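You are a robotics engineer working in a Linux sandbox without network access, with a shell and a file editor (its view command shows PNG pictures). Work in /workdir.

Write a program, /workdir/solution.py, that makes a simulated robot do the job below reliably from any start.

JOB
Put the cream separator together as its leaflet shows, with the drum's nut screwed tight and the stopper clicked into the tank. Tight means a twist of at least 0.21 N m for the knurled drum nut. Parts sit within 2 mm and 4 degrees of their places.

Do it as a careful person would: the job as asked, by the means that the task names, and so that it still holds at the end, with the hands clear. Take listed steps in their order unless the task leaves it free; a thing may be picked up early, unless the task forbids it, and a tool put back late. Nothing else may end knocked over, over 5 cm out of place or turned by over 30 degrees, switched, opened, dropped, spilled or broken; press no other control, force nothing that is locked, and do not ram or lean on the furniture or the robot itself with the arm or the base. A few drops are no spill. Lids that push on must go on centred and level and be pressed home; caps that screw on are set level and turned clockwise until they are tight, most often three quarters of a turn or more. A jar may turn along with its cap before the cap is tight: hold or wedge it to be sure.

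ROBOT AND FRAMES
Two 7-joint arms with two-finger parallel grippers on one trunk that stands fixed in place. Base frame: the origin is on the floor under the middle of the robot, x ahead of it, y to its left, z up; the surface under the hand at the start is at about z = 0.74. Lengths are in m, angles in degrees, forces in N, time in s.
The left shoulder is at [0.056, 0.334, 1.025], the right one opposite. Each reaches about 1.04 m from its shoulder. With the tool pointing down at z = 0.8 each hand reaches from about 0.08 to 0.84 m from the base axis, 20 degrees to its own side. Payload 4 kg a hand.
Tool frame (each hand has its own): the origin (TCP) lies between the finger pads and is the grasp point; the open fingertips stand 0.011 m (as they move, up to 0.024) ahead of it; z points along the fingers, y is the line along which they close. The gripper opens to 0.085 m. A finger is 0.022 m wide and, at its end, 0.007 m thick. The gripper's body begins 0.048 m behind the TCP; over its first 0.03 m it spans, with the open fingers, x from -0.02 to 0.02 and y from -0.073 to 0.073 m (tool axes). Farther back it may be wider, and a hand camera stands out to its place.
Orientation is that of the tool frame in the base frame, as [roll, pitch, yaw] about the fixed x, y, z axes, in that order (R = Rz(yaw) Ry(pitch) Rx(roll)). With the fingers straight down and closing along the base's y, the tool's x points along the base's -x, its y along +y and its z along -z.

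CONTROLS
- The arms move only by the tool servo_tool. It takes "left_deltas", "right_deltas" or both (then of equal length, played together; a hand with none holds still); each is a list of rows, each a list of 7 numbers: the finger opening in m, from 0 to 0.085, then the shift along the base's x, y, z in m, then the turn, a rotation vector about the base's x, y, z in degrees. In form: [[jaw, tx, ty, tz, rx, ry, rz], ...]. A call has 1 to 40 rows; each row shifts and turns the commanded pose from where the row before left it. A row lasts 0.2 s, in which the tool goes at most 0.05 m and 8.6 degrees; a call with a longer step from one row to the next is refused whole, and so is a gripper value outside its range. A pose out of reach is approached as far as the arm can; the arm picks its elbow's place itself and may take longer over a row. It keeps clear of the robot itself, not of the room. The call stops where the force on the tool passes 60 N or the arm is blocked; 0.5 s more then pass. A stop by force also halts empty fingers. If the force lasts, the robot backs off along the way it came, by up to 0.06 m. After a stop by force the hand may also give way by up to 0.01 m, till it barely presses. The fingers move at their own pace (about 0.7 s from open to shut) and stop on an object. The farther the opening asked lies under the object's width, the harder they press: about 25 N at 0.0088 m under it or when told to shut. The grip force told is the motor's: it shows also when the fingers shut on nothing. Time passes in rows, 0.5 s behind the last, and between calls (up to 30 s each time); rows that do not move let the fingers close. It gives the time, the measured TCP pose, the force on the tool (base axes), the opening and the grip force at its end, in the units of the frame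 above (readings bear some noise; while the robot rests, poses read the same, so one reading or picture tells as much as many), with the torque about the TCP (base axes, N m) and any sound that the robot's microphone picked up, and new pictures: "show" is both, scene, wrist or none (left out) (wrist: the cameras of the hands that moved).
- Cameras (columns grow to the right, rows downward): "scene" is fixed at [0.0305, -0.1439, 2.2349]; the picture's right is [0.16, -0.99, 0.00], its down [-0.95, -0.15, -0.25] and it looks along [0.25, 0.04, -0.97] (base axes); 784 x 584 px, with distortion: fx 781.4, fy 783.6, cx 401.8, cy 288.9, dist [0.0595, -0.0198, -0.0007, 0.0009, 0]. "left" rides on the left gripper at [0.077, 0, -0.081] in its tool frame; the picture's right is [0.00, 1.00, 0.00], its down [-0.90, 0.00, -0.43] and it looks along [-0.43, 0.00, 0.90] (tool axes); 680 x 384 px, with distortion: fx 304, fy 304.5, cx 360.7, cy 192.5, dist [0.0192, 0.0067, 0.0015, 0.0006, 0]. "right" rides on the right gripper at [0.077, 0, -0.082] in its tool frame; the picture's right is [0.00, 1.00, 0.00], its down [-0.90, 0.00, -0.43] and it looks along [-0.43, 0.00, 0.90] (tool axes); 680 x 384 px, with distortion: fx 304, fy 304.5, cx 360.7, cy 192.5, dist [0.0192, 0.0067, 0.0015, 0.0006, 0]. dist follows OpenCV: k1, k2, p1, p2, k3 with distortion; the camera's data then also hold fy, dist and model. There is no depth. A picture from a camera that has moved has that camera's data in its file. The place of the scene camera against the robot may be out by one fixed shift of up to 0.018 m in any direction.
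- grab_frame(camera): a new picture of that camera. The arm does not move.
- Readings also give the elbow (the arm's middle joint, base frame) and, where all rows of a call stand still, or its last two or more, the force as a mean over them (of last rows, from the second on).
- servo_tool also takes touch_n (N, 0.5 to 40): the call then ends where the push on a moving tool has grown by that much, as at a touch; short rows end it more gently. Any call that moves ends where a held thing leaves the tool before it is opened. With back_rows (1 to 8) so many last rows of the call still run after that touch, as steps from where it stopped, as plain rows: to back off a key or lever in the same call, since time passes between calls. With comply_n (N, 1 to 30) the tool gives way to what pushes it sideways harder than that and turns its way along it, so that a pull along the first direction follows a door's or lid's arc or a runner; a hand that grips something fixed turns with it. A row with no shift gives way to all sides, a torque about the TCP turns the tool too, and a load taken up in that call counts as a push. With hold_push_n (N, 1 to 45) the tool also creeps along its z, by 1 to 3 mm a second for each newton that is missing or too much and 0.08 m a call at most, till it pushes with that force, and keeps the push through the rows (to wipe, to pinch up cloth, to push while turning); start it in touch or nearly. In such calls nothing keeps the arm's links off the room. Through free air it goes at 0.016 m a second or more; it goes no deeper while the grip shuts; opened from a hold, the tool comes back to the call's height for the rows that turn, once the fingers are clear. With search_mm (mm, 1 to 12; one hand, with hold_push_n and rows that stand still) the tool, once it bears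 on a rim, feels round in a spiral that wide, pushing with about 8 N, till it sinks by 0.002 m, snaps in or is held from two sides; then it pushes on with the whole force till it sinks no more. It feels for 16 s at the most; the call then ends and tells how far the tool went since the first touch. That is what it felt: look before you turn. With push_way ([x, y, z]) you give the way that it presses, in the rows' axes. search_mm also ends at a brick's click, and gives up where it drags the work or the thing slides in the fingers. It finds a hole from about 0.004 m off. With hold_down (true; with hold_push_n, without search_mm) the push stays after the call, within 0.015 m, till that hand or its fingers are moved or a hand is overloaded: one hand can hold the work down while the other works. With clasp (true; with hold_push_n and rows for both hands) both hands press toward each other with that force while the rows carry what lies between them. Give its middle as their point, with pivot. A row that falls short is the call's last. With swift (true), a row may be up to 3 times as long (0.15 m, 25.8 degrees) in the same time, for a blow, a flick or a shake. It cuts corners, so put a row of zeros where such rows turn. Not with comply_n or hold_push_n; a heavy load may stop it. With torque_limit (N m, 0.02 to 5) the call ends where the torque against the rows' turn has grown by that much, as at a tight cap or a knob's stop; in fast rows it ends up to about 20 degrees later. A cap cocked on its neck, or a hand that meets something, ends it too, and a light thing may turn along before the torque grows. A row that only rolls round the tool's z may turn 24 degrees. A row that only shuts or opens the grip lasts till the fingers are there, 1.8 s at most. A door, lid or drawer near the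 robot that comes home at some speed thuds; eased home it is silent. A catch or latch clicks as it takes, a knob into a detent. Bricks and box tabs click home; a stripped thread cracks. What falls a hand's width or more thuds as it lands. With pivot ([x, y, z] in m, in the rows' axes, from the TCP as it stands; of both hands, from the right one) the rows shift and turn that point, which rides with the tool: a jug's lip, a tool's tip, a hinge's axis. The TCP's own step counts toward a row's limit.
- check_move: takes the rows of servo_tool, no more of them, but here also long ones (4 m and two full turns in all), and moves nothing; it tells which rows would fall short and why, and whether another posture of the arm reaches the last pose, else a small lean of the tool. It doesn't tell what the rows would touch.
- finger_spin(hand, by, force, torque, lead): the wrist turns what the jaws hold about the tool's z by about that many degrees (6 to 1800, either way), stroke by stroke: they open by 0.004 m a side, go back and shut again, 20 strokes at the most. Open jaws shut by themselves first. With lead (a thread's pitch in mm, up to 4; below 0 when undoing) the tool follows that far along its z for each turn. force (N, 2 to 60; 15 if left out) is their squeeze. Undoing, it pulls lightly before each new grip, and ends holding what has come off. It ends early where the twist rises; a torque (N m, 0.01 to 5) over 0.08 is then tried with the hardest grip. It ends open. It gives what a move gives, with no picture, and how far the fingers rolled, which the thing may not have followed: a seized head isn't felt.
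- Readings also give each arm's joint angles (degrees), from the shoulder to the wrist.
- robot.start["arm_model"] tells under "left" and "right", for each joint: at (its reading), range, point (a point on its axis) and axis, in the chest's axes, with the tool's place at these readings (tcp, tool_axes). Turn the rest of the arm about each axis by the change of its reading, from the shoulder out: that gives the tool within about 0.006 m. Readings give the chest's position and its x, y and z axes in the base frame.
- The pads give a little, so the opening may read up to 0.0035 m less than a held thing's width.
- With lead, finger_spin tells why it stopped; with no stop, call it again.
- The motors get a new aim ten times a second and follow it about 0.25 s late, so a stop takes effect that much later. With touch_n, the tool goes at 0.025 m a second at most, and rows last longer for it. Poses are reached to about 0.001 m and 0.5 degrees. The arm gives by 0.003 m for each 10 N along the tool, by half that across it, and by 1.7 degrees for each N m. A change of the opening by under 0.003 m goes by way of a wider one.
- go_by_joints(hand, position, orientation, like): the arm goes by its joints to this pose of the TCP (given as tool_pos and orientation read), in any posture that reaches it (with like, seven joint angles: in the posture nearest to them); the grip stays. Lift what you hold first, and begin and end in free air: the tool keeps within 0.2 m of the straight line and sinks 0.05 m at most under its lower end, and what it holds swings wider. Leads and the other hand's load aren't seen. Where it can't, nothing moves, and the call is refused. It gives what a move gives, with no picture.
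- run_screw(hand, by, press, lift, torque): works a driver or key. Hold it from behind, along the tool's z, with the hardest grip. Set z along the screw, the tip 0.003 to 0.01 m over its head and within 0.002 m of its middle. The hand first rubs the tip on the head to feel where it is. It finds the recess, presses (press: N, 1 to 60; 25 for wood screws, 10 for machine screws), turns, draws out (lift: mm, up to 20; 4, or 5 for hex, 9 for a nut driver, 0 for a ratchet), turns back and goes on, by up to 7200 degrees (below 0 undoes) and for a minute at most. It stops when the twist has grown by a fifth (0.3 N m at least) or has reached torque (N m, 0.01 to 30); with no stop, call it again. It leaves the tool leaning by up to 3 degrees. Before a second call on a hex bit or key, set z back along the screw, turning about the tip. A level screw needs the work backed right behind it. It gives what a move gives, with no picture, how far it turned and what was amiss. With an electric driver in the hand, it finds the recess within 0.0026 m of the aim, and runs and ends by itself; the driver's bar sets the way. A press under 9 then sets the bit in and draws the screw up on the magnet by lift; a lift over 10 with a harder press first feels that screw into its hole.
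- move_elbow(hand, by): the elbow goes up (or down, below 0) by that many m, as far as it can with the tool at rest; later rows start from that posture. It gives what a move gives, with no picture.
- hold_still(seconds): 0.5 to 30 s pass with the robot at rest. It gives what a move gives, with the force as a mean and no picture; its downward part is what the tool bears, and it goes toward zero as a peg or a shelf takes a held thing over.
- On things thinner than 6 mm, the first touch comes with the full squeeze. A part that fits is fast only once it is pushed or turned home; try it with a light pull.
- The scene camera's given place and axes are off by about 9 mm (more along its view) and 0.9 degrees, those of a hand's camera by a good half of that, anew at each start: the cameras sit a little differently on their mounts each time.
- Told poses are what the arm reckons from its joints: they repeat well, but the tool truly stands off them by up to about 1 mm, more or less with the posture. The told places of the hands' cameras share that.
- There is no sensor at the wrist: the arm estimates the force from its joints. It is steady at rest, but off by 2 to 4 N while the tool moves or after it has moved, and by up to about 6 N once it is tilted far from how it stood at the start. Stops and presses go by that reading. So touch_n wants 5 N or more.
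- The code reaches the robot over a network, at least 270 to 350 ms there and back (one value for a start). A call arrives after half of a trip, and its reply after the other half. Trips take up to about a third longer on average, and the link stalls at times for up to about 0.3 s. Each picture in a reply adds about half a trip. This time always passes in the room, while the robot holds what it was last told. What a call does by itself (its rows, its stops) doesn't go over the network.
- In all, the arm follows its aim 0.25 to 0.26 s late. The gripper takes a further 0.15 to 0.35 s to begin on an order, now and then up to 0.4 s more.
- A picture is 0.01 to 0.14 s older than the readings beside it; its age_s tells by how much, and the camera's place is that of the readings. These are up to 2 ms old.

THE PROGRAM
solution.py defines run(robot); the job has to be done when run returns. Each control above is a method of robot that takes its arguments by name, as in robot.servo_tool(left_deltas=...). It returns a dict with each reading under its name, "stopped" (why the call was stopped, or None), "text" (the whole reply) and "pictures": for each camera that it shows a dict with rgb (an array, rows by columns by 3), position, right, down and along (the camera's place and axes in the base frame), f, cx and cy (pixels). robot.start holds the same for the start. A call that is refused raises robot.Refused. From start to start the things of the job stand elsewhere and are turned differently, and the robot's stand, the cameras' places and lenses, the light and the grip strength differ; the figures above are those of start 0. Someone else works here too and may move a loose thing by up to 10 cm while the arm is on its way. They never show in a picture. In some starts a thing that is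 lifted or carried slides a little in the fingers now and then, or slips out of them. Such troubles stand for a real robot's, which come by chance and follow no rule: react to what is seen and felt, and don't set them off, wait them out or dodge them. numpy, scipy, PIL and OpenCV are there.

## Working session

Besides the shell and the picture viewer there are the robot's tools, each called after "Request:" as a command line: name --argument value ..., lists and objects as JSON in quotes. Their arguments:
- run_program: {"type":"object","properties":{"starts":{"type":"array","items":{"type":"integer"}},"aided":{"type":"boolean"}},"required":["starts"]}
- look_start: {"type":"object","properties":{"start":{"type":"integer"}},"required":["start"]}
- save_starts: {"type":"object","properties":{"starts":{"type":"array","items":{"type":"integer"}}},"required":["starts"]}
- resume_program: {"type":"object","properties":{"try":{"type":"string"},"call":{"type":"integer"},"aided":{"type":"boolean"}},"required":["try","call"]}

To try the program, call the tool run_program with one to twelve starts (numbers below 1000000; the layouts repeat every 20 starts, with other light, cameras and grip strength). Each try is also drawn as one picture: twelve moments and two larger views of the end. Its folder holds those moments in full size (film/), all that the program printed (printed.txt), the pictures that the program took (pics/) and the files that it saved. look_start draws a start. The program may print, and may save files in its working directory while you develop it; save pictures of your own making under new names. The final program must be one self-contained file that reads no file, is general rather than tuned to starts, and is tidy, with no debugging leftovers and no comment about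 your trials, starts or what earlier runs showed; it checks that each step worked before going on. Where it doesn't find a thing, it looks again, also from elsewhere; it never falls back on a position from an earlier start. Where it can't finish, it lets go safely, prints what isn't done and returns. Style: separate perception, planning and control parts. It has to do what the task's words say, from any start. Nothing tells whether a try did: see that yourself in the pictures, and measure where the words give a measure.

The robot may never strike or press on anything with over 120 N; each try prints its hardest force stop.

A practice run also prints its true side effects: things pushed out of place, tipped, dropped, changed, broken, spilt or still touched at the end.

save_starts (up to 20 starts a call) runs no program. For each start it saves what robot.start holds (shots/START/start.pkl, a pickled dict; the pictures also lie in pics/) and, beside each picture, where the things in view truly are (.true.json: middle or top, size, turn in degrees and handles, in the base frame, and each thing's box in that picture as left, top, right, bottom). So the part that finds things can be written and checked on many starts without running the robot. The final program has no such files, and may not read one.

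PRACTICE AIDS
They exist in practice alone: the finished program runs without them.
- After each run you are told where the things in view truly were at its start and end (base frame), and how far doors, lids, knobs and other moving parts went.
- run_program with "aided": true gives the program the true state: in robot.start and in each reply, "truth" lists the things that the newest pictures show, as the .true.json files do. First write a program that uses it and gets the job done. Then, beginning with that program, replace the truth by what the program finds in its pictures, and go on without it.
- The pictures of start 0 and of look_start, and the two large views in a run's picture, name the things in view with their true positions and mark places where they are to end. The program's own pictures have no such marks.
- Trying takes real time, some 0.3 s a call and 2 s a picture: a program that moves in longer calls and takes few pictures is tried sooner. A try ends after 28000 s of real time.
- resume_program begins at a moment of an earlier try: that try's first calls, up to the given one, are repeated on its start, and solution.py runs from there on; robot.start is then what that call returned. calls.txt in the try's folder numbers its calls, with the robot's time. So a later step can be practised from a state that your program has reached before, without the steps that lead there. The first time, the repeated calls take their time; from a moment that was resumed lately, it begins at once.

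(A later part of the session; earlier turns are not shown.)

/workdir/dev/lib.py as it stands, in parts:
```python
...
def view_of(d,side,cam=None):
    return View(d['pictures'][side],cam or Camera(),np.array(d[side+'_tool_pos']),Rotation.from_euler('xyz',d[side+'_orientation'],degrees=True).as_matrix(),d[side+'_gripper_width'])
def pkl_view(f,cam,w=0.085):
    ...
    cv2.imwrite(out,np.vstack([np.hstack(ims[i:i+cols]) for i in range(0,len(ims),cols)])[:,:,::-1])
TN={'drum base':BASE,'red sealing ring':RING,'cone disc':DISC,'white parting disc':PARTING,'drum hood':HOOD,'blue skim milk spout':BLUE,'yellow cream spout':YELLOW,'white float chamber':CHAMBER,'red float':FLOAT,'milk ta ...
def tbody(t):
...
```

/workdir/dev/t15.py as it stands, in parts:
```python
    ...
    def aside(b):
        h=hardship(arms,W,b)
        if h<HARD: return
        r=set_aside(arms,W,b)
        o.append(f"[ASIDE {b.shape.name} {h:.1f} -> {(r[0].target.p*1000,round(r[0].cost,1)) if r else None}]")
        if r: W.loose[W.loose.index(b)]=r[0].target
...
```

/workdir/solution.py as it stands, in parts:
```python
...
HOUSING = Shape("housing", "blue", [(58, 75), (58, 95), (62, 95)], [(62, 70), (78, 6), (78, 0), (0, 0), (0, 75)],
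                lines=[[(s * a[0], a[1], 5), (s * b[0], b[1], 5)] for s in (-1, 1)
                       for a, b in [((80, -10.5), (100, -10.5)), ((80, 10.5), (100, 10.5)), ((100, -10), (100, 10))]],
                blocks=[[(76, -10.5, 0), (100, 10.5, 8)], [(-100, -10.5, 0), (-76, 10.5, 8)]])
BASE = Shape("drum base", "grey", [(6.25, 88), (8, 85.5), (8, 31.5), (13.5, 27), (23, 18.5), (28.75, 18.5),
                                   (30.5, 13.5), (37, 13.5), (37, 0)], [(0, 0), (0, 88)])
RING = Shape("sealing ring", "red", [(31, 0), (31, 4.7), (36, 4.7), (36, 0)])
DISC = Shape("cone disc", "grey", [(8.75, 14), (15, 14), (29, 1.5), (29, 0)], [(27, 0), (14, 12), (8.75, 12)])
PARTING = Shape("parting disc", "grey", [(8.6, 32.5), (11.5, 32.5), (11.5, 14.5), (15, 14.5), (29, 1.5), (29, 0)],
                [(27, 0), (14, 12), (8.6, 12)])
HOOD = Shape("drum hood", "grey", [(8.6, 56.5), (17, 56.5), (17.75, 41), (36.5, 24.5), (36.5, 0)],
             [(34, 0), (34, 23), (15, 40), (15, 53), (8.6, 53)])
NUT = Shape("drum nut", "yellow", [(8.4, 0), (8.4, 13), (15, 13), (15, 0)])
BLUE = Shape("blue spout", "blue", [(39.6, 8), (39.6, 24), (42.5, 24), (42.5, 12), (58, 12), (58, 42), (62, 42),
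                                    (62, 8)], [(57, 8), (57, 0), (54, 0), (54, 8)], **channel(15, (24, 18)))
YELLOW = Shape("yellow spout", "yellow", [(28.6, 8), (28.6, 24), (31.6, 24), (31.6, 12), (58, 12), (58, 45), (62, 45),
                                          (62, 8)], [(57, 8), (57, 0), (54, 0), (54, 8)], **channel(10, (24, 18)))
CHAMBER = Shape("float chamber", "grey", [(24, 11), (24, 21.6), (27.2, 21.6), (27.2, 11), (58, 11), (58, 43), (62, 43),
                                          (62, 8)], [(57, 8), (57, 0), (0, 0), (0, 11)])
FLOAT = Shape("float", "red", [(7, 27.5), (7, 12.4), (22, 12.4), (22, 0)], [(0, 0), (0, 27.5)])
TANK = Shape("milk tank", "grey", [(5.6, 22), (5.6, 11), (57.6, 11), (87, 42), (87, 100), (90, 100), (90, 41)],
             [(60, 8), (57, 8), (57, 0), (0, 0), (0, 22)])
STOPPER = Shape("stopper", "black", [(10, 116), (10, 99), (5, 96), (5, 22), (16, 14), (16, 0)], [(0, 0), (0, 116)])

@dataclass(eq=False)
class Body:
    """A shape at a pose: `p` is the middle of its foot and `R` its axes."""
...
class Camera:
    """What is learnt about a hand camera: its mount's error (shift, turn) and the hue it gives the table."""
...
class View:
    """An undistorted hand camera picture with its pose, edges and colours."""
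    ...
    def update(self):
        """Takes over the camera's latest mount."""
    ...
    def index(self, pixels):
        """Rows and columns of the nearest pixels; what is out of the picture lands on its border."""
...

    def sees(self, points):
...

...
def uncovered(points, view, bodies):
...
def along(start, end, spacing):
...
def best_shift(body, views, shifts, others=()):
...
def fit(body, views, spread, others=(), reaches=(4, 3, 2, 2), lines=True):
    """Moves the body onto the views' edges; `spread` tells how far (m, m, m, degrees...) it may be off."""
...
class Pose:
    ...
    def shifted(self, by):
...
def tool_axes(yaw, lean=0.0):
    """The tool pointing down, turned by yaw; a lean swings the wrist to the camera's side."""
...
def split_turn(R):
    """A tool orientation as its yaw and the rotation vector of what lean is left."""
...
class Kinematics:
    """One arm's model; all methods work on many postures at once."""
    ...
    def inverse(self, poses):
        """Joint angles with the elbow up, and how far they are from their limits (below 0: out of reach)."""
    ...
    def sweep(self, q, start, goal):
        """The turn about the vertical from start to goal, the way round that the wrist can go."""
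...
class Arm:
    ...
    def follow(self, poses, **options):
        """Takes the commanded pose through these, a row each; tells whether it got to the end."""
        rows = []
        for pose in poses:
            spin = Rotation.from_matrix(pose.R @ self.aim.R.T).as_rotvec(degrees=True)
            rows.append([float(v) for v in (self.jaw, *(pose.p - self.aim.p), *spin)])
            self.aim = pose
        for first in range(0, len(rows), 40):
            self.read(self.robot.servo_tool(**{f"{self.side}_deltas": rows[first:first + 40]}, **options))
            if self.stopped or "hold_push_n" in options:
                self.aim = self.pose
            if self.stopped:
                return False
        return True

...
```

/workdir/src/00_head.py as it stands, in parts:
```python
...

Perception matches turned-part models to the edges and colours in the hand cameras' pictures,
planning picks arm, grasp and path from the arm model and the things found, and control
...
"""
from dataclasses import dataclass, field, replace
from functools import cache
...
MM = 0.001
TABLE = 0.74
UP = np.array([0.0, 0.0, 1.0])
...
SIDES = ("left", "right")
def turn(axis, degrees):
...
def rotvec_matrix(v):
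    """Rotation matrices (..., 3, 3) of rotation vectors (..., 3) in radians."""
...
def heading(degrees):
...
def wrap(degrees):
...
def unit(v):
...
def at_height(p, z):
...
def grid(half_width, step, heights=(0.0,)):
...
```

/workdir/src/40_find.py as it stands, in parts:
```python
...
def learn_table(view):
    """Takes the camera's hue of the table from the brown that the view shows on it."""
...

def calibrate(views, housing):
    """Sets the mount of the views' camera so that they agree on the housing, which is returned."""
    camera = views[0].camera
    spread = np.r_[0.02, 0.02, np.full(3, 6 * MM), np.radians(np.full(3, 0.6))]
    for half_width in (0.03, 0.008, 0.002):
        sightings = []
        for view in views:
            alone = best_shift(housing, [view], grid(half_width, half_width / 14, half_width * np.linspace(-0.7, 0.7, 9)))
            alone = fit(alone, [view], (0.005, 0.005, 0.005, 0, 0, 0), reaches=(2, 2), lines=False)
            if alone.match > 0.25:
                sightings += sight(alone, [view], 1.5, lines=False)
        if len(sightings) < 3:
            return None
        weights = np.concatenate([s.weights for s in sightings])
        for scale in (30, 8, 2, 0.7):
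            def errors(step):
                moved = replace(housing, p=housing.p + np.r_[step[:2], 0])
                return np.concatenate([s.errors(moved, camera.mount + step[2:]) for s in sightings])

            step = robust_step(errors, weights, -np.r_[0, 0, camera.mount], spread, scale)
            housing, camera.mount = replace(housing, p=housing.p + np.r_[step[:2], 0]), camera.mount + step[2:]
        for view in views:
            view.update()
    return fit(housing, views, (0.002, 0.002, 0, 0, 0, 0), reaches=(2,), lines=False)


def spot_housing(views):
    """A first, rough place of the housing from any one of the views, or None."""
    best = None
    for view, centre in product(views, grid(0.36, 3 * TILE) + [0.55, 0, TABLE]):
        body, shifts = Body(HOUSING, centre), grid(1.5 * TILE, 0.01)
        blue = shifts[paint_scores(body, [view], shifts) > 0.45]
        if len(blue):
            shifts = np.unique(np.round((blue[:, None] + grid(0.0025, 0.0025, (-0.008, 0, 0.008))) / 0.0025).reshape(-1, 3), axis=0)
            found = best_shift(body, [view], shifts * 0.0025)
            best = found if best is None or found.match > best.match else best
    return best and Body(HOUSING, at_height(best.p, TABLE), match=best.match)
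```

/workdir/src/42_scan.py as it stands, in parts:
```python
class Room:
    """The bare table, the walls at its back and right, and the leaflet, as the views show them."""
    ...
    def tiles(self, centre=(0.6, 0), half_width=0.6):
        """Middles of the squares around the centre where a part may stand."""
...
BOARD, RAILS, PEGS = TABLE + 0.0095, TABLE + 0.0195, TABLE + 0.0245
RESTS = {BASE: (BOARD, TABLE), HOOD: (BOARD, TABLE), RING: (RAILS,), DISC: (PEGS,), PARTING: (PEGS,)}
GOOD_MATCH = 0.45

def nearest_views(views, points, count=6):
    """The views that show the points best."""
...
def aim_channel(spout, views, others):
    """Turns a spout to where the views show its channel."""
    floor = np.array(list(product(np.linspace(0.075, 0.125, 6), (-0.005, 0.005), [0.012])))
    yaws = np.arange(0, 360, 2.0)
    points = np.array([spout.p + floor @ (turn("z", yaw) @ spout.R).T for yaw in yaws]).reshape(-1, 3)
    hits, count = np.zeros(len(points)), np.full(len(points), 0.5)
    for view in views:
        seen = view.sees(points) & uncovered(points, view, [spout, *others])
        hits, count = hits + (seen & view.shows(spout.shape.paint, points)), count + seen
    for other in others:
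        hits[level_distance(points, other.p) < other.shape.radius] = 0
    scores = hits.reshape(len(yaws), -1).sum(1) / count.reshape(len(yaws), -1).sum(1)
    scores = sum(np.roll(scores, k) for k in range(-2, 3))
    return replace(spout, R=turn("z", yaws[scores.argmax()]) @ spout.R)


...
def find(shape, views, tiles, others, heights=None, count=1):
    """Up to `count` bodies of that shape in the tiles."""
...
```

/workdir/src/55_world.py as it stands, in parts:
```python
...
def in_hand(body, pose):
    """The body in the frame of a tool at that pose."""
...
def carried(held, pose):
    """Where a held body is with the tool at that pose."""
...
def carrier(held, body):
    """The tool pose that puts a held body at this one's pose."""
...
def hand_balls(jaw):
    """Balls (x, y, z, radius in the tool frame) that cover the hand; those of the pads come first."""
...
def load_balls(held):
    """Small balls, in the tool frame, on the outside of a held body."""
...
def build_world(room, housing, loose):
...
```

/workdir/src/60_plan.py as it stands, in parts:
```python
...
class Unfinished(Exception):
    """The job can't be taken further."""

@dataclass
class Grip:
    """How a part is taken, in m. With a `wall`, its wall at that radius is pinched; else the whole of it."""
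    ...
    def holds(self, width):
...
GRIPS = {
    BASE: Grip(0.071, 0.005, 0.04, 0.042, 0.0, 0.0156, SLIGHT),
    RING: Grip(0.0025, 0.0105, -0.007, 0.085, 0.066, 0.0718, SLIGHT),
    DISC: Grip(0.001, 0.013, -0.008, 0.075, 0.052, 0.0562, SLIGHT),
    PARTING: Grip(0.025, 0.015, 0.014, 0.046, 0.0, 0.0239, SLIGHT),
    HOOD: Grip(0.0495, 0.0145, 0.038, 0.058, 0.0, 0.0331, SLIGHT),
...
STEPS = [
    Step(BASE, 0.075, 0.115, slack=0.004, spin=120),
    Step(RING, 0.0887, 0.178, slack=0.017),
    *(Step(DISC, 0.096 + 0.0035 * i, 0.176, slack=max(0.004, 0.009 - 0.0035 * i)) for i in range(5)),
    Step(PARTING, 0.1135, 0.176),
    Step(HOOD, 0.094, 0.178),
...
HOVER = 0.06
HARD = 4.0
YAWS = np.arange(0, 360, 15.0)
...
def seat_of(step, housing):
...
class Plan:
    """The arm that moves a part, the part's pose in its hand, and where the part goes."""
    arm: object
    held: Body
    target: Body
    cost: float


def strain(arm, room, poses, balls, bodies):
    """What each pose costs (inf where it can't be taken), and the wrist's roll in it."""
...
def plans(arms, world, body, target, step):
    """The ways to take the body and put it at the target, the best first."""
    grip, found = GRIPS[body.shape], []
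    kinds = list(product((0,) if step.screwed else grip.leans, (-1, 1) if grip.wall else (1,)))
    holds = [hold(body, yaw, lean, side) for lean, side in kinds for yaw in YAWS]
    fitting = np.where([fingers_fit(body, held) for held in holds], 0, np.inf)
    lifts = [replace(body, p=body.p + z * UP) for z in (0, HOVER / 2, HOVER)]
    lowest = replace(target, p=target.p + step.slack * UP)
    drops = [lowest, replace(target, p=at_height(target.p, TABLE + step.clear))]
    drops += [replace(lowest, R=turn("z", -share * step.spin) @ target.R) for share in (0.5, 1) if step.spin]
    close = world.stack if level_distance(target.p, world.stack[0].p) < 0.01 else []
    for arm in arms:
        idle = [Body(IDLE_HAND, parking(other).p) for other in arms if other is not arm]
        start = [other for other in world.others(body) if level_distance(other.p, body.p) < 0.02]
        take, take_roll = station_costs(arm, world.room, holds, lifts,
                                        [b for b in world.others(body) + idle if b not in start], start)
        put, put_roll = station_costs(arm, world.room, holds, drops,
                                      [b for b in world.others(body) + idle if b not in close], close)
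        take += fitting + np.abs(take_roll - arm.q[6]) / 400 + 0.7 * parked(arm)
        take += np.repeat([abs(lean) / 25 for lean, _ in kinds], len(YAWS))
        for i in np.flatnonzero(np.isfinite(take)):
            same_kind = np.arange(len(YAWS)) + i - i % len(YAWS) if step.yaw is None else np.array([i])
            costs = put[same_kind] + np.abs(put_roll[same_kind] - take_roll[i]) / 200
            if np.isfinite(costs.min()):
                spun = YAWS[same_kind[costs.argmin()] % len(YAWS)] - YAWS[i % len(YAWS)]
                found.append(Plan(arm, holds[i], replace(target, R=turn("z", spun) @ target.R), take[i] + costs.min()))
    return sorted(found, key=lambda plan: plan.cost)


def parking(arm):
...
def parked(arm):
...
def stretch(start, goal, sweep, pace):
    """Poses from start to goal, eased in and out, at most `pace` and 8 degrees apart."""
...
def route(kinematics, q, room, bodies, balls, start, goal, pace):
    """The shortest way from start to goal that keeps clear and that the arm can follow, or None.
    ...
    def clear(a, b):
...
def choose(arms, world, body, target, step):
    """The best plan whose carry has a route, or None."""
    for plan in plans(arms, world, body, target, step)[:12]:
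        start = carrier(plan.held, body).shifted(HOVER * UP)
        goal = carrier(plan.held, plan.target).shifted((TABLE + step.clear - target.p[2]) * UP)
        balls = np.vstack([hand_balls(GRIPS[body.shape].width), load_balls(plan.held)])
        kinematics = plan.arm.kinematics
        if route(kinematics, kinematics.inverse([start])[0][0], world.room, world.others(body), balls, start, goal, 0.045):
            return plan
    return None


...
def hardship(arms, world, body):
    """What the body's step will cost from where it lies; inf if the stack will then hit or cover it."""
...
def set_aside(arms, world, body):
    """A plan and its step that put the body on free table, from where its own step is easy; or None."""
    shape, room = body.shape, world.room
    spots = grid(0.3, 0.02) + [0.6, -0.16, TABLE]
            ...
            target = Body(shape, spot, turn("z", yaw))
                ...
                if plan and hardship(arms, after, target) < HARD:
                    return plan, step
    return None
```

```bash
cd /workdir; cat > src/44_track.py <<'E'


def refind(body, views, others):
    """The body fitted anew near where it was, or None if the views don't show it there."""
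    near = best_shift(body, views, grid(0.012, 0.001), others)
    near = fit(near, views, (0.002, 0.002, 0.0003, 0, 0, 3 * bool(body.shape.lines.size)), others)
    return near if near.match > CLOSE_MATCH else None


def fit_freely(body, views, others):
    return fit(body, views, (0.002, 0.002, 0.002, 2, 2, 3 * bool(body.shape.lines.size)), others, reaches=(5, 4, 3, 2, 2))


def find_held(expected, view, pads):
    """A held body's pose; it may have slid along the pads, or swung about their middle."""
    near = fit_freely(expected, [view], ())
    slides = grid(0.014, 0.001)[:, [0, 2, 1]] @ view.tool_R.T
    swings = rotvec_matrix(np.radians(np.arange(-36, 37, 4.0))[:, None] * view.tool_R[:, 1])
    far = max((best_shift(Body(expected.shape, pads + R @ (expected.p - pads), R @ expected.R), [view], slides)
               for R in swings), key=lambda body: body.match)
    far = fit_freely(far, [view], ())
    return far if far.match > near.match + 0.05 else near


def find_set_down(target, views, others):
    """A body's pose near its target, where it may have come to rest too high or askew."""
    near = fit_freely(target, views, others)
    leans = [np.eye(3), *rotvec_matrix(np.radians(6) * heading(np.arange(0, 360, 45.0)))]
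    far = max((best_shift(replace(target, R=R @ target.R), views, grid(0.005, 0.001, np.arange(0, 0.013, 0.001)), others)
               for R in leans), key=lambda body: body.match)
    far = fit_freely(far, views, others)
    return far if far.match > near.match + 0.05 else near


def in_place(body, target):
    off = body.world(UP * body.shape.height / 2) - target.world(UP * body.shape.height / 2)
    askew = abs(wrap(body.yaw - target.yaw)) if body.shape.lines.size else 0
    return body.match > CLOSE_MATCH and np.hypot(*off[:2]) < 0.0025 and abs(off[2]) < 0.0025 and max(body.tilt, askew) < 3
E
sed -i 's/^GOOD_MATCH = 0.45/GOOD_MATCH, CLOSE_MATCH = 0.58, 0.42/' src/42_scan.py
cat > src/65_views.py <<'E'


def facing(target, shoulder, yaw, distance, lean):
    """A pose that points at the target from that distance, leaning toward the shoulder."""
    R = rotvec_matrix(np.radians(lean) * unit(np.cross(UP, shoulder - target))) @ tool_axes(yaw)
    return Pose(target - distance * R[:, 2], R)


def overviews(arm, again=False):
    """High poses from which the arm's camera sees its half of the table."""
    side = -arm.kinematics.sense
    places = [(0.36, 0.27, 25, 0), (0.6, 0.25, 20, 10), (0.48, 0.22, 90, 0)]
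    if again:
        places = [(0.36, 0.15, 60, 0), (0.58, 0.14, 15, 15), (0.56, 0.28, 60, 10), (0.42, 0.28, 140, 0), (0.42, 0.2, 230, 0)]
    return [Pose(np.array([x, side * y, 1.08]), tool_axes(side * yaw, lean)) for x, y, yaw, lean in places]


def housing_views(arm, housing, again=False):
    """Poses all round the housing, at two distances."""
    rim, side = housing.world(HOUSING.height * UP), -arm.kinematics.sense
    return [facing(rim, arm.kinematics.shoulder, side * (yaw + 20 * again), distance, lean)
            for yaw, distance, lean in ((20, 0.2, 15), (105, 0.12, 10), (190, 0.19, 15), (265, 0.12, 10))]


def views_around(arm, world, target, distance, count):
    """Poses that show the target from different sides, in a short order of travel."""
    poses = [facing(target, arm.kinematics.shoulder, yaw, distance, lean) for yaw in YAWS for lean in (5, 18, 30, 42)]
    costs, rolls = strain(arm, world.room, poses, hand_balls(OPEN), world.others())
    costs = costs + np.abs(rolls - arm.q[6]) / 200 + [np.arccos(-pose.R[2, 2]) for pose in poses]
    chosen = []
    for i in np.argsort(costs):
        if costs[i] < HARD and len(chosen) < count and all(abs(rolls[i] - rolls[j]) > 70 for j in chosen):
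            chosen.append(i)
    return [poses[i] for i in sorted(chosen, key=lambda i: rolls[i] * np.sign(np.mean(rolls[chosen]) - arm.q[6]))]
E
cat > src/70_arm.py <<'E'


# ----------------------------------------------------------------------------------------------
# Control: one arm
# ----------------------------------------------------------------------------------------------

OPEN = 0.085
TOUCH = 6


class Setback(Exception):
    """A step went wrong in a way that another attempt may mend."""


class Arm:
    """Moves one arm, keeps its readings and its commanded pose, and takes its camera's pictures."""

    def __init__(self, robot, side):
        self.robot, self.side = robot, side
        self.kinematics, self.camera = Kinematics(robot.start, side), Camera()
        self.jaw, self.held, self.axis, self.sounds = OPEN, None, None, []
        self.read(robot.start)
        self.aim = self.pose

    def read(self, reply):
        def value(name):
            return np.array(reply[f"{self.side}_{name}"], float)

        self.reply, self.stopped = reply, reply["stopped"]
        self.pose = Pose(value("tool_pos"), Rotation.from_euler("xyz", value("orientation"), degrees=True).as_matrix())
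        self.width, self.q = float(value("gripper_width")), value("joint angles")
        self.sounds += [line for line in reply["text"].splitlines() if line.startswith("heard")]

    @property
    def load(self):
        """Where the held part is."""
        return carried(self.held, self.pose)

    def view(self):
        return View(self.reply["pictures"][self.side], self.camera, self.pose.p, self.pose.R, self.width)

    def follow(self, poses, **options):
        """Takes the commanded pose through these, a row each; tells whether it got to the end."""
        rows = []
        for pose in poses:
            spin = Rotation.from_matrix(pose.R @ self.aim.R.T).as_rotvec(degrees=True)
            rows.append([float(v) for v in (self.jaw, *(pose.p - self.aim.p), *spin)])
            self.aim = pose
        for first in range(0, len(rows), 40):
            self.read(self.robot.servo_tool(**{f"{self.side}_deltas": rows[first:first + 40]}, **options))
            if self.stopped or "hold_push_n" in options or (first + 40 >= len(rows) and not self.near(self.aim, 0.01)):
                self.aim = self.pose
            if self.stopped:
                return False
        return self.near(poses[-1], 0.01)

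    def near(self, goal, distance):
        angle = Rotation.from_matrix(goal.R @ self.pose.R.T).magnitude()
        return np.linalg.norm(goal.p - self.pose.p) < distance and angle < np.radians(4)

    def rows(self, goal, pace):
        return stretch(self.aim, goal, self.kinematics.sweep(self.q, self.aim, goal), pace)

    def move(self, goal, pace=0.045, **options):
        return self.follow(self.rows(goal, pace), **options)

    def look(self, goal=None, pace=0.045):
        """The view from the goal, or from here."""
        self.follow([*self.rows(goal, pace), goal] if goal else [self.aim], show="wrist")
        return self.view()

    def trim(self, goal):
        """Corrects the commanded pose until the measured one is over or at the goal."""
        for _ in range(3):
            error, twist = goal.p - self.pose.p, goal.R @ self.pose.R.T
            if np.hypot(*error[:2]) < 0.0004 and abs(error[2]) < 0.001 and Rotation.from_matrix(twist).magnitude() < 0.01:
                break
            self.move(Pose(self.aim.p + error, twist @ self.aim.R), pace=0.015)

    def feel(self, shift, pace, force=TOUCH):
        """Moves by the shift until it touches; tells whether it did."""
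        return not self.move(self.aim.shifted(shift), pace, touch_n=force)

    def set_jaw(self, opening):
        self.jaw = opening
        self.follow([self.aim])

    def swing(self, goal):
        """Goes by the joints into the elbow-up posture."""
        self.read(self.robot.go_by_joints(
            hand=self.side, position=goal.p.tolist(), like=self.kinematics.inverse([goal])[0][0].tolist(),
            orientation=Rotation.from_matrix(goal.R).as_euler("xyz", degrees=True).tolist()))
        self.aim = self.pose if self.stopped else goal

    def spin(self, degrees, **options):
        """Turns what is between the fingers, stroke by stroke."""
        self.read(self.robot.finger_spin(hand=self.side, by=degrees, **options))
        self.aim, self.jaw = self.pose, min(OPEN, self.width)
E
cat > src/80_job.py <<'E'


# ----------------------------------------------------------------------------------------------
# Control: the job
# ----------------------------------------------------------------------------------------------

SEARCH_ORDER = (TANK, BLUE, YELLOW, CHAMBER, RING, FLOAT, NUT, STOPPER, HOOD, BASE, PARTING, DISC)
NUT_PITCH, NUT_TWIST = 1.5, 0.33


class Job:
    def __init__(self, robot):
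        self.arms = [Arm(robot, side) for side in SIDES]
        self.arm, self.world, self.part = self.arms[0], None, None

    # Moving about

    def travel(self, goal, look=True):
        """Takes the working arm to the goal by a clear route, and gives the view from there."""
        arm, world = self.arm, self.world
        balls, bodies, pace = hand_balls(max(arm.jaw, arm.width)), world.others(), 0.045
        if arm.held:
            balls, bodies = np.vstack([balls, load_balls(arm.held)]), world.others(self.part)
            pace = 0.025 if arm.held.shape is TANK else 0.035
        bodies += [Body(IDLE_HAND, other.pose.p) for other in self.arms if other is not arm]
        drifted = abs(arm.q[2] - arm.kinematics.swivel) > 30 and not arm.held
        poses = None if drifted else route(arm.kinematics, arm.q, world.room, bodies, balls, arm.aim, goal, pace)
        if not poses:
            arm.swing(arm.aim)
            poses = route(arm.kinematics, arm.q, world.room, bodies, balls, arm.aim, goal, pace)
        if not poses:
            raise Setback("there is no clear way for the hand")
        arrived = arm.follow([*poses, goal], show="wrist") if look else arm.follow(poses)
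        self.check_grip()
        if not arrived:
            raise Setback("the hand was stopped on its way")
        return arm.view() if look else None

    def use(self, arm):
        """Makes this the working arm, with the other one parked."""
        if arm is not self.arm and not parked(self.arm):
            self.travel(parking(self.arm), look=False)
        self.arm = arm

    def check_grip(self):
        arm = self.arm
        if arm.held and not GRIPS[arm.held.shape].holds(arm.width):
            arm.held = None
            raise Setback("it is no longer between the fingers")

    # Looking

    def survey(self):
        """Calibrates both cameras on the housing, and finds the room and the parts."""
        seen = {arm: [arm.view()] for arm in self.arms}
        for views in seen.values():
            learn_table(views[0])
        housing = spot_housing([views[0] for views in seen.values()])
        self.arms[1].swing(parking(self.arms[1]))
        self.arm.swing(overviews(self.arm)[0])
        for arm, views in seen.items():
            for again in (False, True):
                views += [arm.look(pose) for pose in overviews(arm, again)]
                if not housing or housing.match < CLOSE_MATCH:
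                    housing = spot_housing(views[1:])
                if housing:
                    views += [arm.look(pose) for pose in housing_views(arm, housing, again)]
                    housing = calibrate(views, housing)
                if housing and housing.match > GOOD_MATCH:
                    break
            else:
                raise Unfinished("the housing wasn't found")
            arm.axis = housing.p
            views.append(arm.look(parking(arm)))
        views = [view for views in seen.values() for view in views]
        housing = aim_lugs(replace(housing, p=np.mean([arm.axis for arm in self.arms], 0)), views)
        room, loose = Room(views), []
        for shape in SEARCH_ORDER:
            loose += find(shape, views, room.tiles(), [housing, *loose], count=sum(step.shape is shape for step in STEPS))
        self.world = build_world(room, housing, loose)
        for shape in SEARCH_ORDER:
            while sum(body.shape is shape for body in loose) < sum(step.shape is shape for step in STEPS):
                loose.append(self.search_table(shape))

    def look_around(self, target, distance, count):
        """Views of the target from several sides, by the working arm if it reaches."""
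        for arm in sorted(self.arms, key=lambda arm: arm is not self.arm):
            poses = views_around(arm, self.world, target, distance, count)
            if len(poses) > 1:
                self.use(arm)
                arm.jaw = OPEN
                return [self.travel(pose) for pose in poses]
        return []

    def find_in(self, shape, views, tiles):
        others = self.world.others(self.part)
        found = find(shape, views, tiles, others, heights=sorted({TABLE, BOARD, *RESTS.get(shape, ())}))
        return found[0] if found else None

    def search_table(self, shape):
        """Looks the whole table over for a part."""
        for again in (True, False):
            views = []
            for arm in sorted(self.arms, key=lambda arm: arm is not self.arm):
                self.use(arm)
                arm.jaw = OPEN
                for pose in overviews(arm, again):
                    with suppress(Setback):
                        views.append(self.travel(pose))
            if body := self.find_in(shape, views, self.world.room.tiles()):
                return body
        raise Unfinished(f"the {shape.name} wasn't found")

    def search(self, near):
        """Finds the part being worked on again, first about that place."""
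        views = self.look_around(at_height(near, TABLE + 0.02), 0.24, 3)
        shape = self.part.shape
        self.note(self.find_in(shape, views, self.world.room.tiles(near, 0.18)) or self.search_table(shape))

    def note(self, body):
        """Records a new pose of the part being worked on."""
        self.part.p, self.part.R = body.p, body.R

    # Handling one part

    def take(self, planner):
        """Grips and lifts the part, by the plan and for the step that the planner gives for where it lies."""
        body, grip = self.part, GRIPS[self.part.shape]
        for _ in range(4):
            plan = planner()
            self.use(plan.arm)
            arm = self.arm
            arm.jaw = grip.opening
            view = self.travel(carrier(plan.held, body).shifted(HOVER * UP))
            seen = refind(body, [view], self.world.others(body))
            if not seen:
                self.search(body.p)
                continue
            moved = np.linalg.norm(seen.p - body.p) > 0.005
            self.note(seen)
            if not moved:
                break
        else:
            raise Setback("it doesn't stay where it is seen")
        grasp = carrier(plan.held, body)
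        arm.trim(grasp.shifted(HOVER * UP))
        if arm.feel((grasp.p[2] - arm.pose.p[2]) * UP, pace=0.005) and arm.pose.p[2] > grasp.p[2] + 0.002:
            raise Setback("the fingers met something on their way down")
        arm.trim(grasp)
        arm.set_jaw(grip.shut)
        arm.held = plan.held
        self.check_grip()
        arm.move(arm.aim.shifted(HOVER * UP), pace=0.012)
        self.check_grip()
        return plan

    def align(self, target, view):
        """Brings the held part, as the camera shows it in the fingers, to the target."""
        arm = self.arm
        for _ in range(4):
            seen = find_held(arm.load, view, arm.pose.p + GRIPS[target.shape].ahead * arm.pose.R[:, 2])
            if seen.match < CLOSE_MATCH:
                raise Setback("it isn't seen in the fingers")
            arm.held = in_hand(seen, arm.pose)
            goal = carrier(arm.held, target)
            settled = np.linalg.norm(seen.p - target.p) < 0.003 and seen.tilt < 2
            arm.trim(goal)
            if settled:
                return
            view = arm.look()
            self.check_grip()

    def lower(self, target, step, feel_about):
        """Lets the held part down until it bears; tells whether it is deep enough."""
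        arm = self.arm

        def height():
            return arm.load.p[2] - target.p[2]

        def sink():
            arm.feel(-(height() + 0.005) * UP, pace=0.003)

        sink()
        resting = step.slack + 0.005 * (step.shape is BASE)
        if feel_about and height() > resting:
            arm.follow([arm.aim] * 3, hold_push_n=8, search_mm=4, push_way=[0, 0, -1])
            sink()
        if step.shape is BASE and height() < resting:
            for _ in range(round(step.spin / 24)):
                if height() > step.slack:
                    self.twist(24, 6, push=6)
        self.check_grip()
        return height() < step.slack

    def twist(self, degrees, rows, push):
        """Turns the held part clockwise about its axis while pressing it down."""
        arm, load = self.arm, carried(self.arm.held, self.arm.aim)
        poses = [carrier(arm.held, replace(load, R=turn("z", -degrees * (i + 1) / rows) @ load.R)) for i in range(rows)]
        arm.follow(poses, hold_push_n=push, push_way=[0, 0, -1])

    def screw_down(self, target, step):
        """Starts the nut on its thread, then turns it until it is tight."""
        arm = self.arm
        self.twist(step.spin, 19, push=4)
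        over = carrier(arm.held, target)
        arm.held = None
        for turns in range(10):
            arm.spin(360, force=15, torque=NUT_TWIST, lead=NUT_PITCH)
            if arm.stopped and "torque" in arm.stopped:
                return
            arm.move(Pose(over.p + max(0.0025, 0.007 - turns * NUT_PITCH * MM) * UP, arm.aim.R))
        raise Setback("it doesn't get tight")

    def click_in(self):
        """Presses the stopper until it has been heard to snap."""
        for force in (15, 25, 35):
            if any("snap" in sound or "click" in sound for sound in self.arm.sounds):
                return
            self.arm.feel(-0.012 * UP, pace=0.002, force=force)
        print("The stopper is pressed home, but no click was heard.")

    def put(self, target, step):
        """Sets the held part at the target and lets go."""
        arm = self.arm
        over = replace(target, p=at_height(target.p, TABLE + step.clear))
        for attempt in range(4):
            self.align(over, self.travel(carrier(arm.held, over)))
            arm.sounds.clear()
            if self.lower(target, step, feel_about=attempt > 0):
                break
            arm.move(arm.aim.shifted((over.p[2] - arm.load.p[2]) * UP), pace=0.015)
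        else:
            raise Setback("it doesn't go down to its place")
        if step.screwed:
            self.screw_down(target, step)
        if step.shape is STOPPER and step in STEPS:
            self.click_in()
        self.note(target)
        arm.held = None
        arm.set_jaw(GRIPS[step.shape].opening)

    def check_set_down(self, target):
        """Draws the hand back and looks whether the part is at its target."""
        arm, others = self.arm, self.world.others(self.part)
        views = [arm.look(arm.aim.shifted(HOVER * UP), pace=0.02)]
        seen = find_set_down(target, views, others)
        if not (in_place(seen, target) and shows_lines(seen, views, others)):
            views += self.look_around(target.world(target.shape.height * UP), 0.12, 2)
            seen = find_set_down(target, views, others)
        if seen.match > CLOSE_MATCH:
            self.note(seen)
        if not in_place(seen, target):
            raise Setback("it isn't seen in its place")

    def move_part(self, body, planner):
        """Takes the part where the planner says, with further attempts after setbacks."""
        self.part = body
        for _ in range(5):
            try:
                plan = self.take(planner)
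                on_stack = plan.step in STEPS
                target = replace(plan.target, p=at_height(self.arm.axis, plan.target.p[2])) if on_stack else plan.target
                self.put(target, plan.step)
                self.check_set_down(target)
                return plan
            except Setback as setback:
                print(f"{body.shape.name}: {setback}; trying again")
                self.recover()
        raise Unfinished(f"the {body.shape.name} couldn't be put in its place")

    def recover(self):
        """Frees the hand and finds the part again."""
        where = self.arm.pose.p
        self.let_go()
        self.search(where)

    def let_go(self):
        """Puts a held part back where it was taken, and lifts the open hand clear."""
        arm = self.arm
        if arm.held:
            with suppress(Setback):
                self.travel(carrier(arm.held, self.part).shifted(HOVER * UP), look=False)
            arm.feel(-(arm.pose.p[2] - TABLE) * UP, pace=0.004)
            arm.held = None
        if self.part:
            arm.set_jaw(GRIPS[self.part.shape].opening)
            arm.move(arm.aim.shifted(HOVER * UP), pace=0.02)

    # The steps

    def make_room(self, body):
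        """Sets a part aside if its step would be hard or barred from where it lies."""
        def planner():
            if plan := set_aside(self.arms, self.world, body):
                return plan
            raise Unfinished(f"there is no way to take the {body.shape.name}")

        cost = hardship(self.arms, self.world, body)
        if cost == np.inf or (cost > HARD and set_aside(self.arms, self.world, body)):
            self.move_part(body, planner)

    def do_step(self, step):
        world = self.world
        body = next(body for body in world.loose if body.shape is step.shape)
        if step.shape is BLUE:
            for other in [other for other in world.loose if other.shape in (FLOAT, STOPPER)]:
                self.make_room(other)

        def planner():
            plan = choose(self.arms, world, body, seat_of(step, world.stack[0]), step)
            if not plan or plan.cost > HARD:
                plan = set_aside(self.arms, world, body) or plan
            if not plan:
                raise Unfinished(f"there is no way to take the {body.shape.name}")
            return plan

        for _ in range(3):
            if self.move_part(body, planner).step is step:
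                world.loose.remove(body)
                world.stack.append(seat_of(step, world.stack[0]))
                return
        raise Unfinished(f"the {body.shape.name} can't be brought to its place")

    def finish(self):
        self.part = None
        with suppress(Setback):
            self.travel(parking(self.arm), look=False)


def run(robot):
    job = Job(robot)
    try:
        job.survey()
        for step in STEPS:
            job.do_step(step)
    except (Unfinished, Setback, robot.Refused) as reason:
        done = len(job.world.stack) - 1 if job.world else 0
        print(f"Stopped: {reason}. Not done: {', '.join(step.shape.name for step in STEPS[done:])}.")
        job.let_go()
    if job.world:
        job.finish()
E
python - <<'E'
s=open('/workdir/src/00_head.py').read()
s=s.replace("from dataclasses import","from contextlib import suppress\nfrom dataclasses import")
open('/workdir/src/00_head.py','w').write(s)
s=open('/workdir/src/60_plan.py').read()
s=s.replace('''    """The arm that moves a part, the part's pose in its hand, and where the part goes."""
    arm: object
    held: Body
    target: Body
''','''    """The arm that moves a part, the part's pose in its hand, and where and by which step the part goes."""
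    arm: object
    held: Body
    target: Body
    step: Step
''').replace('''found.append(Plan(arm, holds[i], replace(target, R=turn("z", spun) @ target.R), take[i] + costs.min()))''','''turned = replace(target, R=turn("z", spun) @ target.R)
                found.append(Plan(arm, holds[i], turned, step, take[i] + costs.min()))''')
s=s.replace("return plan, step","return plan").replace("A plan and its step that put the body","A plan that puts the body").replace("@dataclass\nclass Step:","@dataclass(eq=False)\nclass Step:")
open('/workdir/src/60_plan.py','w').write(s)
s=open('/workdir/src/44_track.py').read()
s+='''

def shows_lines(body, views, others):
    """Whether the views show enough of the body's straight edges to tell how it is turned."""
    if not body.shape.lines.size:
        return True
    points = body.world(np.vstack([along(*line, 0.005)[0] for line in body.shape.lines]))
    return any((view.sees(points) & uncovered(points, view, [body, *others])).mean() > 0.35 for view in views)
'''
open('/workdir/src/44_track.py','w').write(s)
s=open('/workdir/src/40_find.py').read()
s=s.replace('''def spot_housing(views):''','''def aim_lugs(housing, views):
    """Turns the housing to where the views show its two lugs, the front one toward the robot."""
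    views = nearest_views(views, housing.world(HOUSING.skin))
    turned = [fit(replace(housing, R=turn("z", yaw)), views, (0, 0, 0, 0, 0, 4), reaches=(4, 2)) for yaw in range(-60, 61, 5)]
    return fit(max(turned, key=lambda body: body.match), views, (0, 0, 0, 0, 0, 2))


def spot_housing(views):''')
s=s.replace('''    camera = views[0].camera
    spread''','''    camera = views[0].camera
    showing = [view for view in views if view.sees(housing.world(HOUSING.skin)).mean() > 0.6]
    spread''').replace('''        for view in views:
            alone =''','''        for view in showing:
            alone =''').replace("return fit(housing, views, (0.002","return fit(housing, showing, (0.002")
open('/workdir/src/40_find.py','w').write(s)
E
sed -i 's/r\[0\]\.target/r.target/g; s/r\[0\]\.cost/r.cost/' dev/t15.py
cat > dev/harness.py <<'E'


# ---- dev harness ----
import pickle, time, sys, traceback, zlib, io
np.set_printoptions(precision=1, suppress=True, linewidth=200)
_LOG = open('log.txt', 'w')
_S = dict(calls=0, t=0.0, n=0, job=None, truth=[])
_TN = {'drum base': BASE, 'red sealing ring': RING, 'cone disc': DISC, 'white parting disc': PARTING, 'drum hood': HOOD, 'blue skim milk spout': BLUE, 'yellow cream spout': YELLOW, 'white float chamber': CHAMBER, 'red float': FLOAT, 'milk tank': TANK, 'knurled drum nut': NUT, 'tank stopper': STOPPER}
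_SH = {s.name: s for s in (HOUSING, *_TN.values())}
def log(*a):
    _LOG.write(f"{_S['calls']:3d} {_S['t']:5.0f} " + ' '.join(str(x) for x in a) + '\n'); _LOG.flush()
_print = print
def print(*a):
    log('PRINT', *a); _print(*a)
def _truth(b):
    o = []
    for t in _S['truth']:
        if _TN.get(t['name']) is b.shape:
            c = np.array(t['centre'], float)
            if b.shape in (BLUE, YELLOW): c -= 0.0355 * heading(float(t['yaw']))
            e = b.world(UP * b.shape.height / 2) - c
            o.append((np.linalg.norm(e), f"err{e*1000} ttilt{t['tilt']}" + (f" yerr{wrap(b.yaw-t['yaw']):.1f}" if b.shape.lines.size else '')))
    return min(o)[1] if o else ''
def _b(b): return 'None' if b is None else f"{b.shape.name} {b.p*1000} tilt{b.tilt:.1f} yaw{b.yaw:.1f} m{b.match:.2f} {_truth(b)}"
class _Robot:
    def __init__(s, r): s._r = r; s.start = r.start; s.Refused = r.Refused
    def __getattr__(s, k):
        f = getattr(s._r, k)
        def g(**kw):
            d = f(**kw); _S['calls'] += 1; _S['t'] = d.get('t', _S['t'])
            if d.get('truth'): _S['truth'] = d['truth']
            side = kw.get('hand') or ('left' if 'left_deltas' in kw else 'right')
            extra = [l for l in d['text'].split('\n') if not l.startswith(('t:', 'left', 'right', 'chest', 'stopped'))]
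            if d['stopped'] or extra or k != 'servo_tool' or 'hold_push_n' in kw:
                log('   ', k, side, {a: b for a, b in kw.items() if a in ('touch_n', 'hold_push_n', 'search_mm', 'by')}, np.array(d[side + '_tool_pos']) * 1000, 'w%.1f' % (d[side + '_gripper_width'] * 1000), (d['stopped'] or '')[:110], *[e[:160] for e in extra])
            return d
        return g
class _P(pickle.Pickler):
    def persistent_id(s, o):
        if isinstance(o, Shape): return o.name
        if isinstance(o, _Robot): return 'robot'
    def reducer_override(s, o):
        if isinstance(o, type) and o.__name__ in globals() and globals()[o.__name__] is o and o.__module__ == Job.__module__: return (eval, (f"__import__('builtins')._G['{o.__name__}']",))
        return NotImplemented
class _U(pickle.Unpickler):
    def persistent_load(s, k): return _S['robot'] if k == 'robot' else _SH[k]
import builtins; builtins._G = globals()
def _dump(o, name):
    f = io.BytesIO(); _P(f).dump(o); open(name, 'wb').write(zlib.compress(f.getvalue(), 1))
def _load(name): return _U(io.BytesIO(zlib.decompress(open(name, 'rb').read()))).load()
_view = Arm.view
def _v(s):
    v = _view(s); _S['n'] += 1; v.n = _S['n']; j = _S['job']
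    _dump(dict(pic=s.reply['pictures'][s.side], p=s.pose.p, R=s.pose.R, w=s.width, mount=s.camera.mount, hue=s.camera.table_hue, side=s.side, truth=s.reply.get('truth'), held=s.held, axis=s.axis,
               part=j.part, stack=j.world and j.world.stack, loose=j.world and j.world.loose), 'view%03d.z' % v.n)
    return v
Arm.view = _v
def _wrap(name, fmt):
    f = globals()[name]
    def g(*a, **k):
        r = f(*a, **k); log(name, fmt(r, *a)); return r
    globals()[name] = g
_ns = lambda vs: 'v' + ','.join(str(v.n) for v in vs)
_wrap('refind', lambda r, b, vs, o: f"{_ns(vs)} {_b(r)} d{(r.p-b.p)*1000 if r else ''}")
def _fh(r, e, v, pads):
    j = _S['job']; h = in_hand(r, Pose(v.tool_p, v.tool_R)); h0 = in_hand(e, Pose(v.tool_p, v.tool_R))
    ref = j.world.stack[-1] if r.shape in (YELLOW, CHAMBER, FLOAT, TANK, STOPPER) else j.world.stack[0]
    g = fit(replace(ref, p=at_height(j.arm.axis, ref.p[2])), [v], (.002, .002, .001, 0, 0, 0), [r] + [x for x in j.world.stack if x is not ref], lines=False)
    return f"v{v.n} {_b(r)} dhand{(h.p-h0.p)*1000} w{j.arm.width*1000:.1f} ref{(g.p-at_height(j.arm.axis, ref.p[2]))*1000}m{g.match:.2f}"
_wrap('find_held', _fh)
_wrap('find_set_down', lambda r, t, vs, o: f"{_ns(vs)} {_b(r)} d{(r.p-t.p)*1000} {'ok' if in_place(r, t) else 'BAD'}")
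_wrap('calibrate', lambda r, vs, h: f"{_b(r)} mount{vs[0].camera.mount[:3]*1000}{np.degrees(vs[0].camera.mount[3:])}")
_wrap('aim_lugs', lambda r, *a: _b(r))
_wrap('find', lambda r, sh, vs, *a: f"{sh.name} {len(vs)}v " + ' '.join(f"{b.p*1000}m{b.match:.2f}" + (f't{b.tilt:.0f}' if b.tilt > 1 else '') for b in r))
def _pl(p, b):
    if not p: return 'None'
    g = carrier(p.held, b)
    return f"{b.shape.name} {p.arm.side} cost{p.cost:.1f} lean{np.degrees(np.arcsin(-g.R[2,0])):.0f} yaw{split_turn(g.R)[0]:.0f}>{split_turn(carrier(p.held,p.target).R)[0]:.0f} to{p.target.p*1000}"
_wrap('choose', lambda r, arms, w, b, *a: _pl(r, b))
_lower = Job.lower
def _l(s, target, step, feel_about):
    e0 = s.arm.load.p - target.p; r = _lower(s, target, step, feel_about)
    log('lower', r, 'from', e0 * 1000, 'to', (s.arm.load.p - target.p) * 1000, 'q3 %.0f' % s.arm.q[2]); return r
Job.lower = _l
_do = Job.do_step
def _d(s, step):
    i = STEPS.index(step)
    if i < len(s.world.stack) - 1: return
    for a in s.arms: a.reply = {k: v for k, v in a.reply.items() if k != 'pictures'}
    _dump((s, _S['calls'], _S['n']), 'state%02d.z' % i); log('=== STEP', i, step.shape.name, 'cpu%.0f' % time.process_time())
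    if i >= STOP: raise Unfinished('dev stop')
    _do(s, step)
Job.do_step = _d
_init, _survey = Job.__init__, Job.survey
def _i(s, robot):
    if RESUME:
        j, _S['calls'], _S['n'] = _load(RESUME); s.__dict__.update(j.__dict__)
    else: _init(s, robot)
    _S['job'] = s
Job.__init__ = _i
Job.survey = lambda s: None if RESUME else _survey(s)
_run = run
def run(robot):
    _S['robot'] = _Robot(robot)
    try: _run(_S['robot'])
    except Exception: log(traceback.format_exc()); _print(traceback.format_exc()[-600:])
    log('END cpu%.0f' % time.process_time())
E
cat > dev/build.sh <<'E'
#!/bin/bash
# usage: dev/build.sh [RESUME_STATE|-] [STOP] [extra.py]
cd /workdir; cat src/*.py dev/harness.py > solution.py
R=${1:--}; if [ "$R" = "-" ]; then echo "RESUME = None" >> solution.py; else echo "RESUME = '/workdir/$R'" >> solution.py; fi
echo "STOP = ${2:-99}" >> solution.py
[ -n "$3" ] && cat $3 >> solution.py
python -m py_compile solution.py && echo built
E
chmod +x dev/build.sh; dev/build.sh - 3; python -m pyflakes solution.py 2>/dev/null | head
```

```text
built
```

Request:
run_program --starts '[46,48]' --aided true

```text
start 46: the program ran to its end; ended at 204 s after 69 calls; force stops 0; side effects: none; picture: runs/015_start46/film.png
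truly, at the start (base frame, m): drum base middle [0.569, 0.177, 0.793], turned 97.0 degrees; red sealing ring middle [0.543, 0.41, 0.761], turned -80.0 degrees; cone disc middle [0.356, 0.373, 0.771], turned -80.0 degrees; cone disc middle [0.372, 0.28, 0.771], turned -80.0 degrees; cone disc middle [0.388, 0.186, 0.771], turned -80.0 degrees; cone disc middle [0.445, 0.388, 0.771], turned -80.0 degrees; cone disc middle [0.461, 0.295, 0.771], turned -80.0 degrees; white parting disc middle [0.477, 0.201, 0.781], turned -80.0 degrees; drum hood middle [0.559, 0.311, 0.777], turned -80.0 degrees; blue skim milk spout middle [0.386, -0.124, 0.761], turned -73.0 degrees; yellow cream spout middle [0.731, -0.112, 0.762], turned 11.0 degrees; white float chamber middle [0.388, -0.404, 0.761], turned 26.0 degrees; red float middle [0.455, 0.079, 0.754], turned 77.0 degrees; milk tank middle [0.736, -0.401, 0.79], turned -172.0 degrees; knurled drum nut middle [0.388, 0.052, 0.746], turned -102.0 degrees; tank stopper middle [0.761, -0.251, 0.798], turned -124.0 degrees
truly, at the end (base frame, m): drum base middle [0.534, 0.01, 0.859], turned -7.0 degrees; red sealing ring middle [0.534, 0.01, 0.831], turned -124.0 degrees; cone disc middle [0.534, 0.011, 0.843], turned -112.0 degrees; cone disc middle [0.372, 0.28, 0.771], turned -80.0 degrees; cone disc middle [0.388, 0.186, 0.771], turned -80.0 degrees; cone disc middle [0.445, 0.388, 0.771], turned -80.0 degrees; cone disc middle [0.461, 0.295, 0.771], turned -80.0 degrees; white parting disc middle [0.477, 0.201, 0.781], turned -80.0 degrees; drum hood middle [0.559, 0.311, 0.777], turned -80.0 degrees; blue skim milk spout middle [0.386, -0.124, 0.761], turned -73.0 degrees; yellow cream spout middle [0.731, -0.112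, 0.762], turned 11.0 degrees; white float chamber middle [0.388, -0.404, 0.761], turned 26.0 degrees; red float middle [0.455, 0.079, 0.754], turned 77.0 degrees; milk tank middle [0.736, -0.401, 0.79], turned -172.0 degrees; knurled drum nut middle [0.388, 0.052, 0.746], turned -102.0 degrees; tank stopper middle [0.761, -0.251, 0.798], turned -124.0 degrees
Stopped: dev stop. Not done: cone disc, cone disc, cone disc, cone disc, parting disc, drum hood, drum nut, blue spout, yellow spout, float chamber, float, milk tank, stopper.

start 48: the program ran to its end; ended at 289 s after 101 calls; force stops 0; side effects: none; picture: runs/015_start48/film.png
truly, at the start (base frame, m): drum base middle [0.526, 0.064, 0.789], turned -2.0 degrees; red sealing ring middle [0.666, 0.342, 0.761], turned -93.0 degrees; cone disc middle [0.476, 0.347, 0.771], turned -93.0 degrees; cone disc middle [0.471, 0.252, 0.771], turned -93.0 degrees; cone disc middle [0.466, 0.157, 0.771], turned -93.0 degrees; cone disc middle [0.566, 0.342, 0.771], turned -93.0 degrees; cone disc middle [0.561, 0.247, 0.771], turned -93.0 degrees; white parting disc middle [0.556, 0.152, 0.781], turned -93.0 degrees; drum hood middle [0.677, 0.159, 0.777], turned 158.0 degrees; blue skim milk spout middle [0.468, -0.26, 0.761], turned -95.0 degrees; yellow cream spout middle [0.824, -0.205, 0.762], turned -110.0 degrees; white float chamber middle [0.477, -0.458, 0.761], turned 105.0 degrees; red float middle [0.59, -0.176, 0.754], turned -112.0 degrees; milk tank middle [0.744, -0.425, 0.79], turned -90.0 degrees; knurled drum nut middle [0.432, -0.04, 0.746], turned -11.0 degrees; tank stopper middle [0.605, -0.326, 0.798], turned -107.0 degrees
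truly, at the end (base frame, m): drum base middle [0.634, -0.04, 0.859], turned -96.0 degrees; red sealing ring middle [0.635, -0.04, 0.831], turned -154.0 degrees; cone disc middle [0.476, 0.347, 0.771], turned -93.0 degrees; cone disc middle [0.634, -0.04, 0.843], turned -95.0 degrees; cone disc middle [0.466, 0.157, 0.771], turned -93.0 degrees; cone disc middle [0.566, 0.342, 0.771], turned -93.0 degrees; cone disc middle [0.561, 0.247, 0.771], turned -93.0 degrees; white parting disc middle [0.556, 0.152, 0.781], turned -93.0 degrees; drum hood middle [0.677, 0.159, 0.777], turned 158.0 degrees; blue skim milk spout middle [0.468, -0.26, 0.761], turned -95.0 degrees; yellow cream spout middle [0.824, -0.205, 0.762], turned -110.0 degrees; white float chamber middle [0.477, -0.458, 0.761], turned 105.0 degrees; red float middle [0.59, -0.176, 0.754], turned -112.0 degrees; milk tank middle [0.744, -0.425, 0.79], turned -90.0 degrees; knurled drum nut middle [0.432, -0.04, 0.746], turned -11.0 degrees; tank stopper middle [0.605, -0.326, 0.798], turned -107.0 degrees
drum base: it is no longer between the fingers; trying again
Stopped: dev stop. Not done: cone disc, cone disc, cone disc, cone disc, parting disc, drum hood, drum nut, blue spout, yellow spout, float chamber, float, milk tank, stopper.
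```

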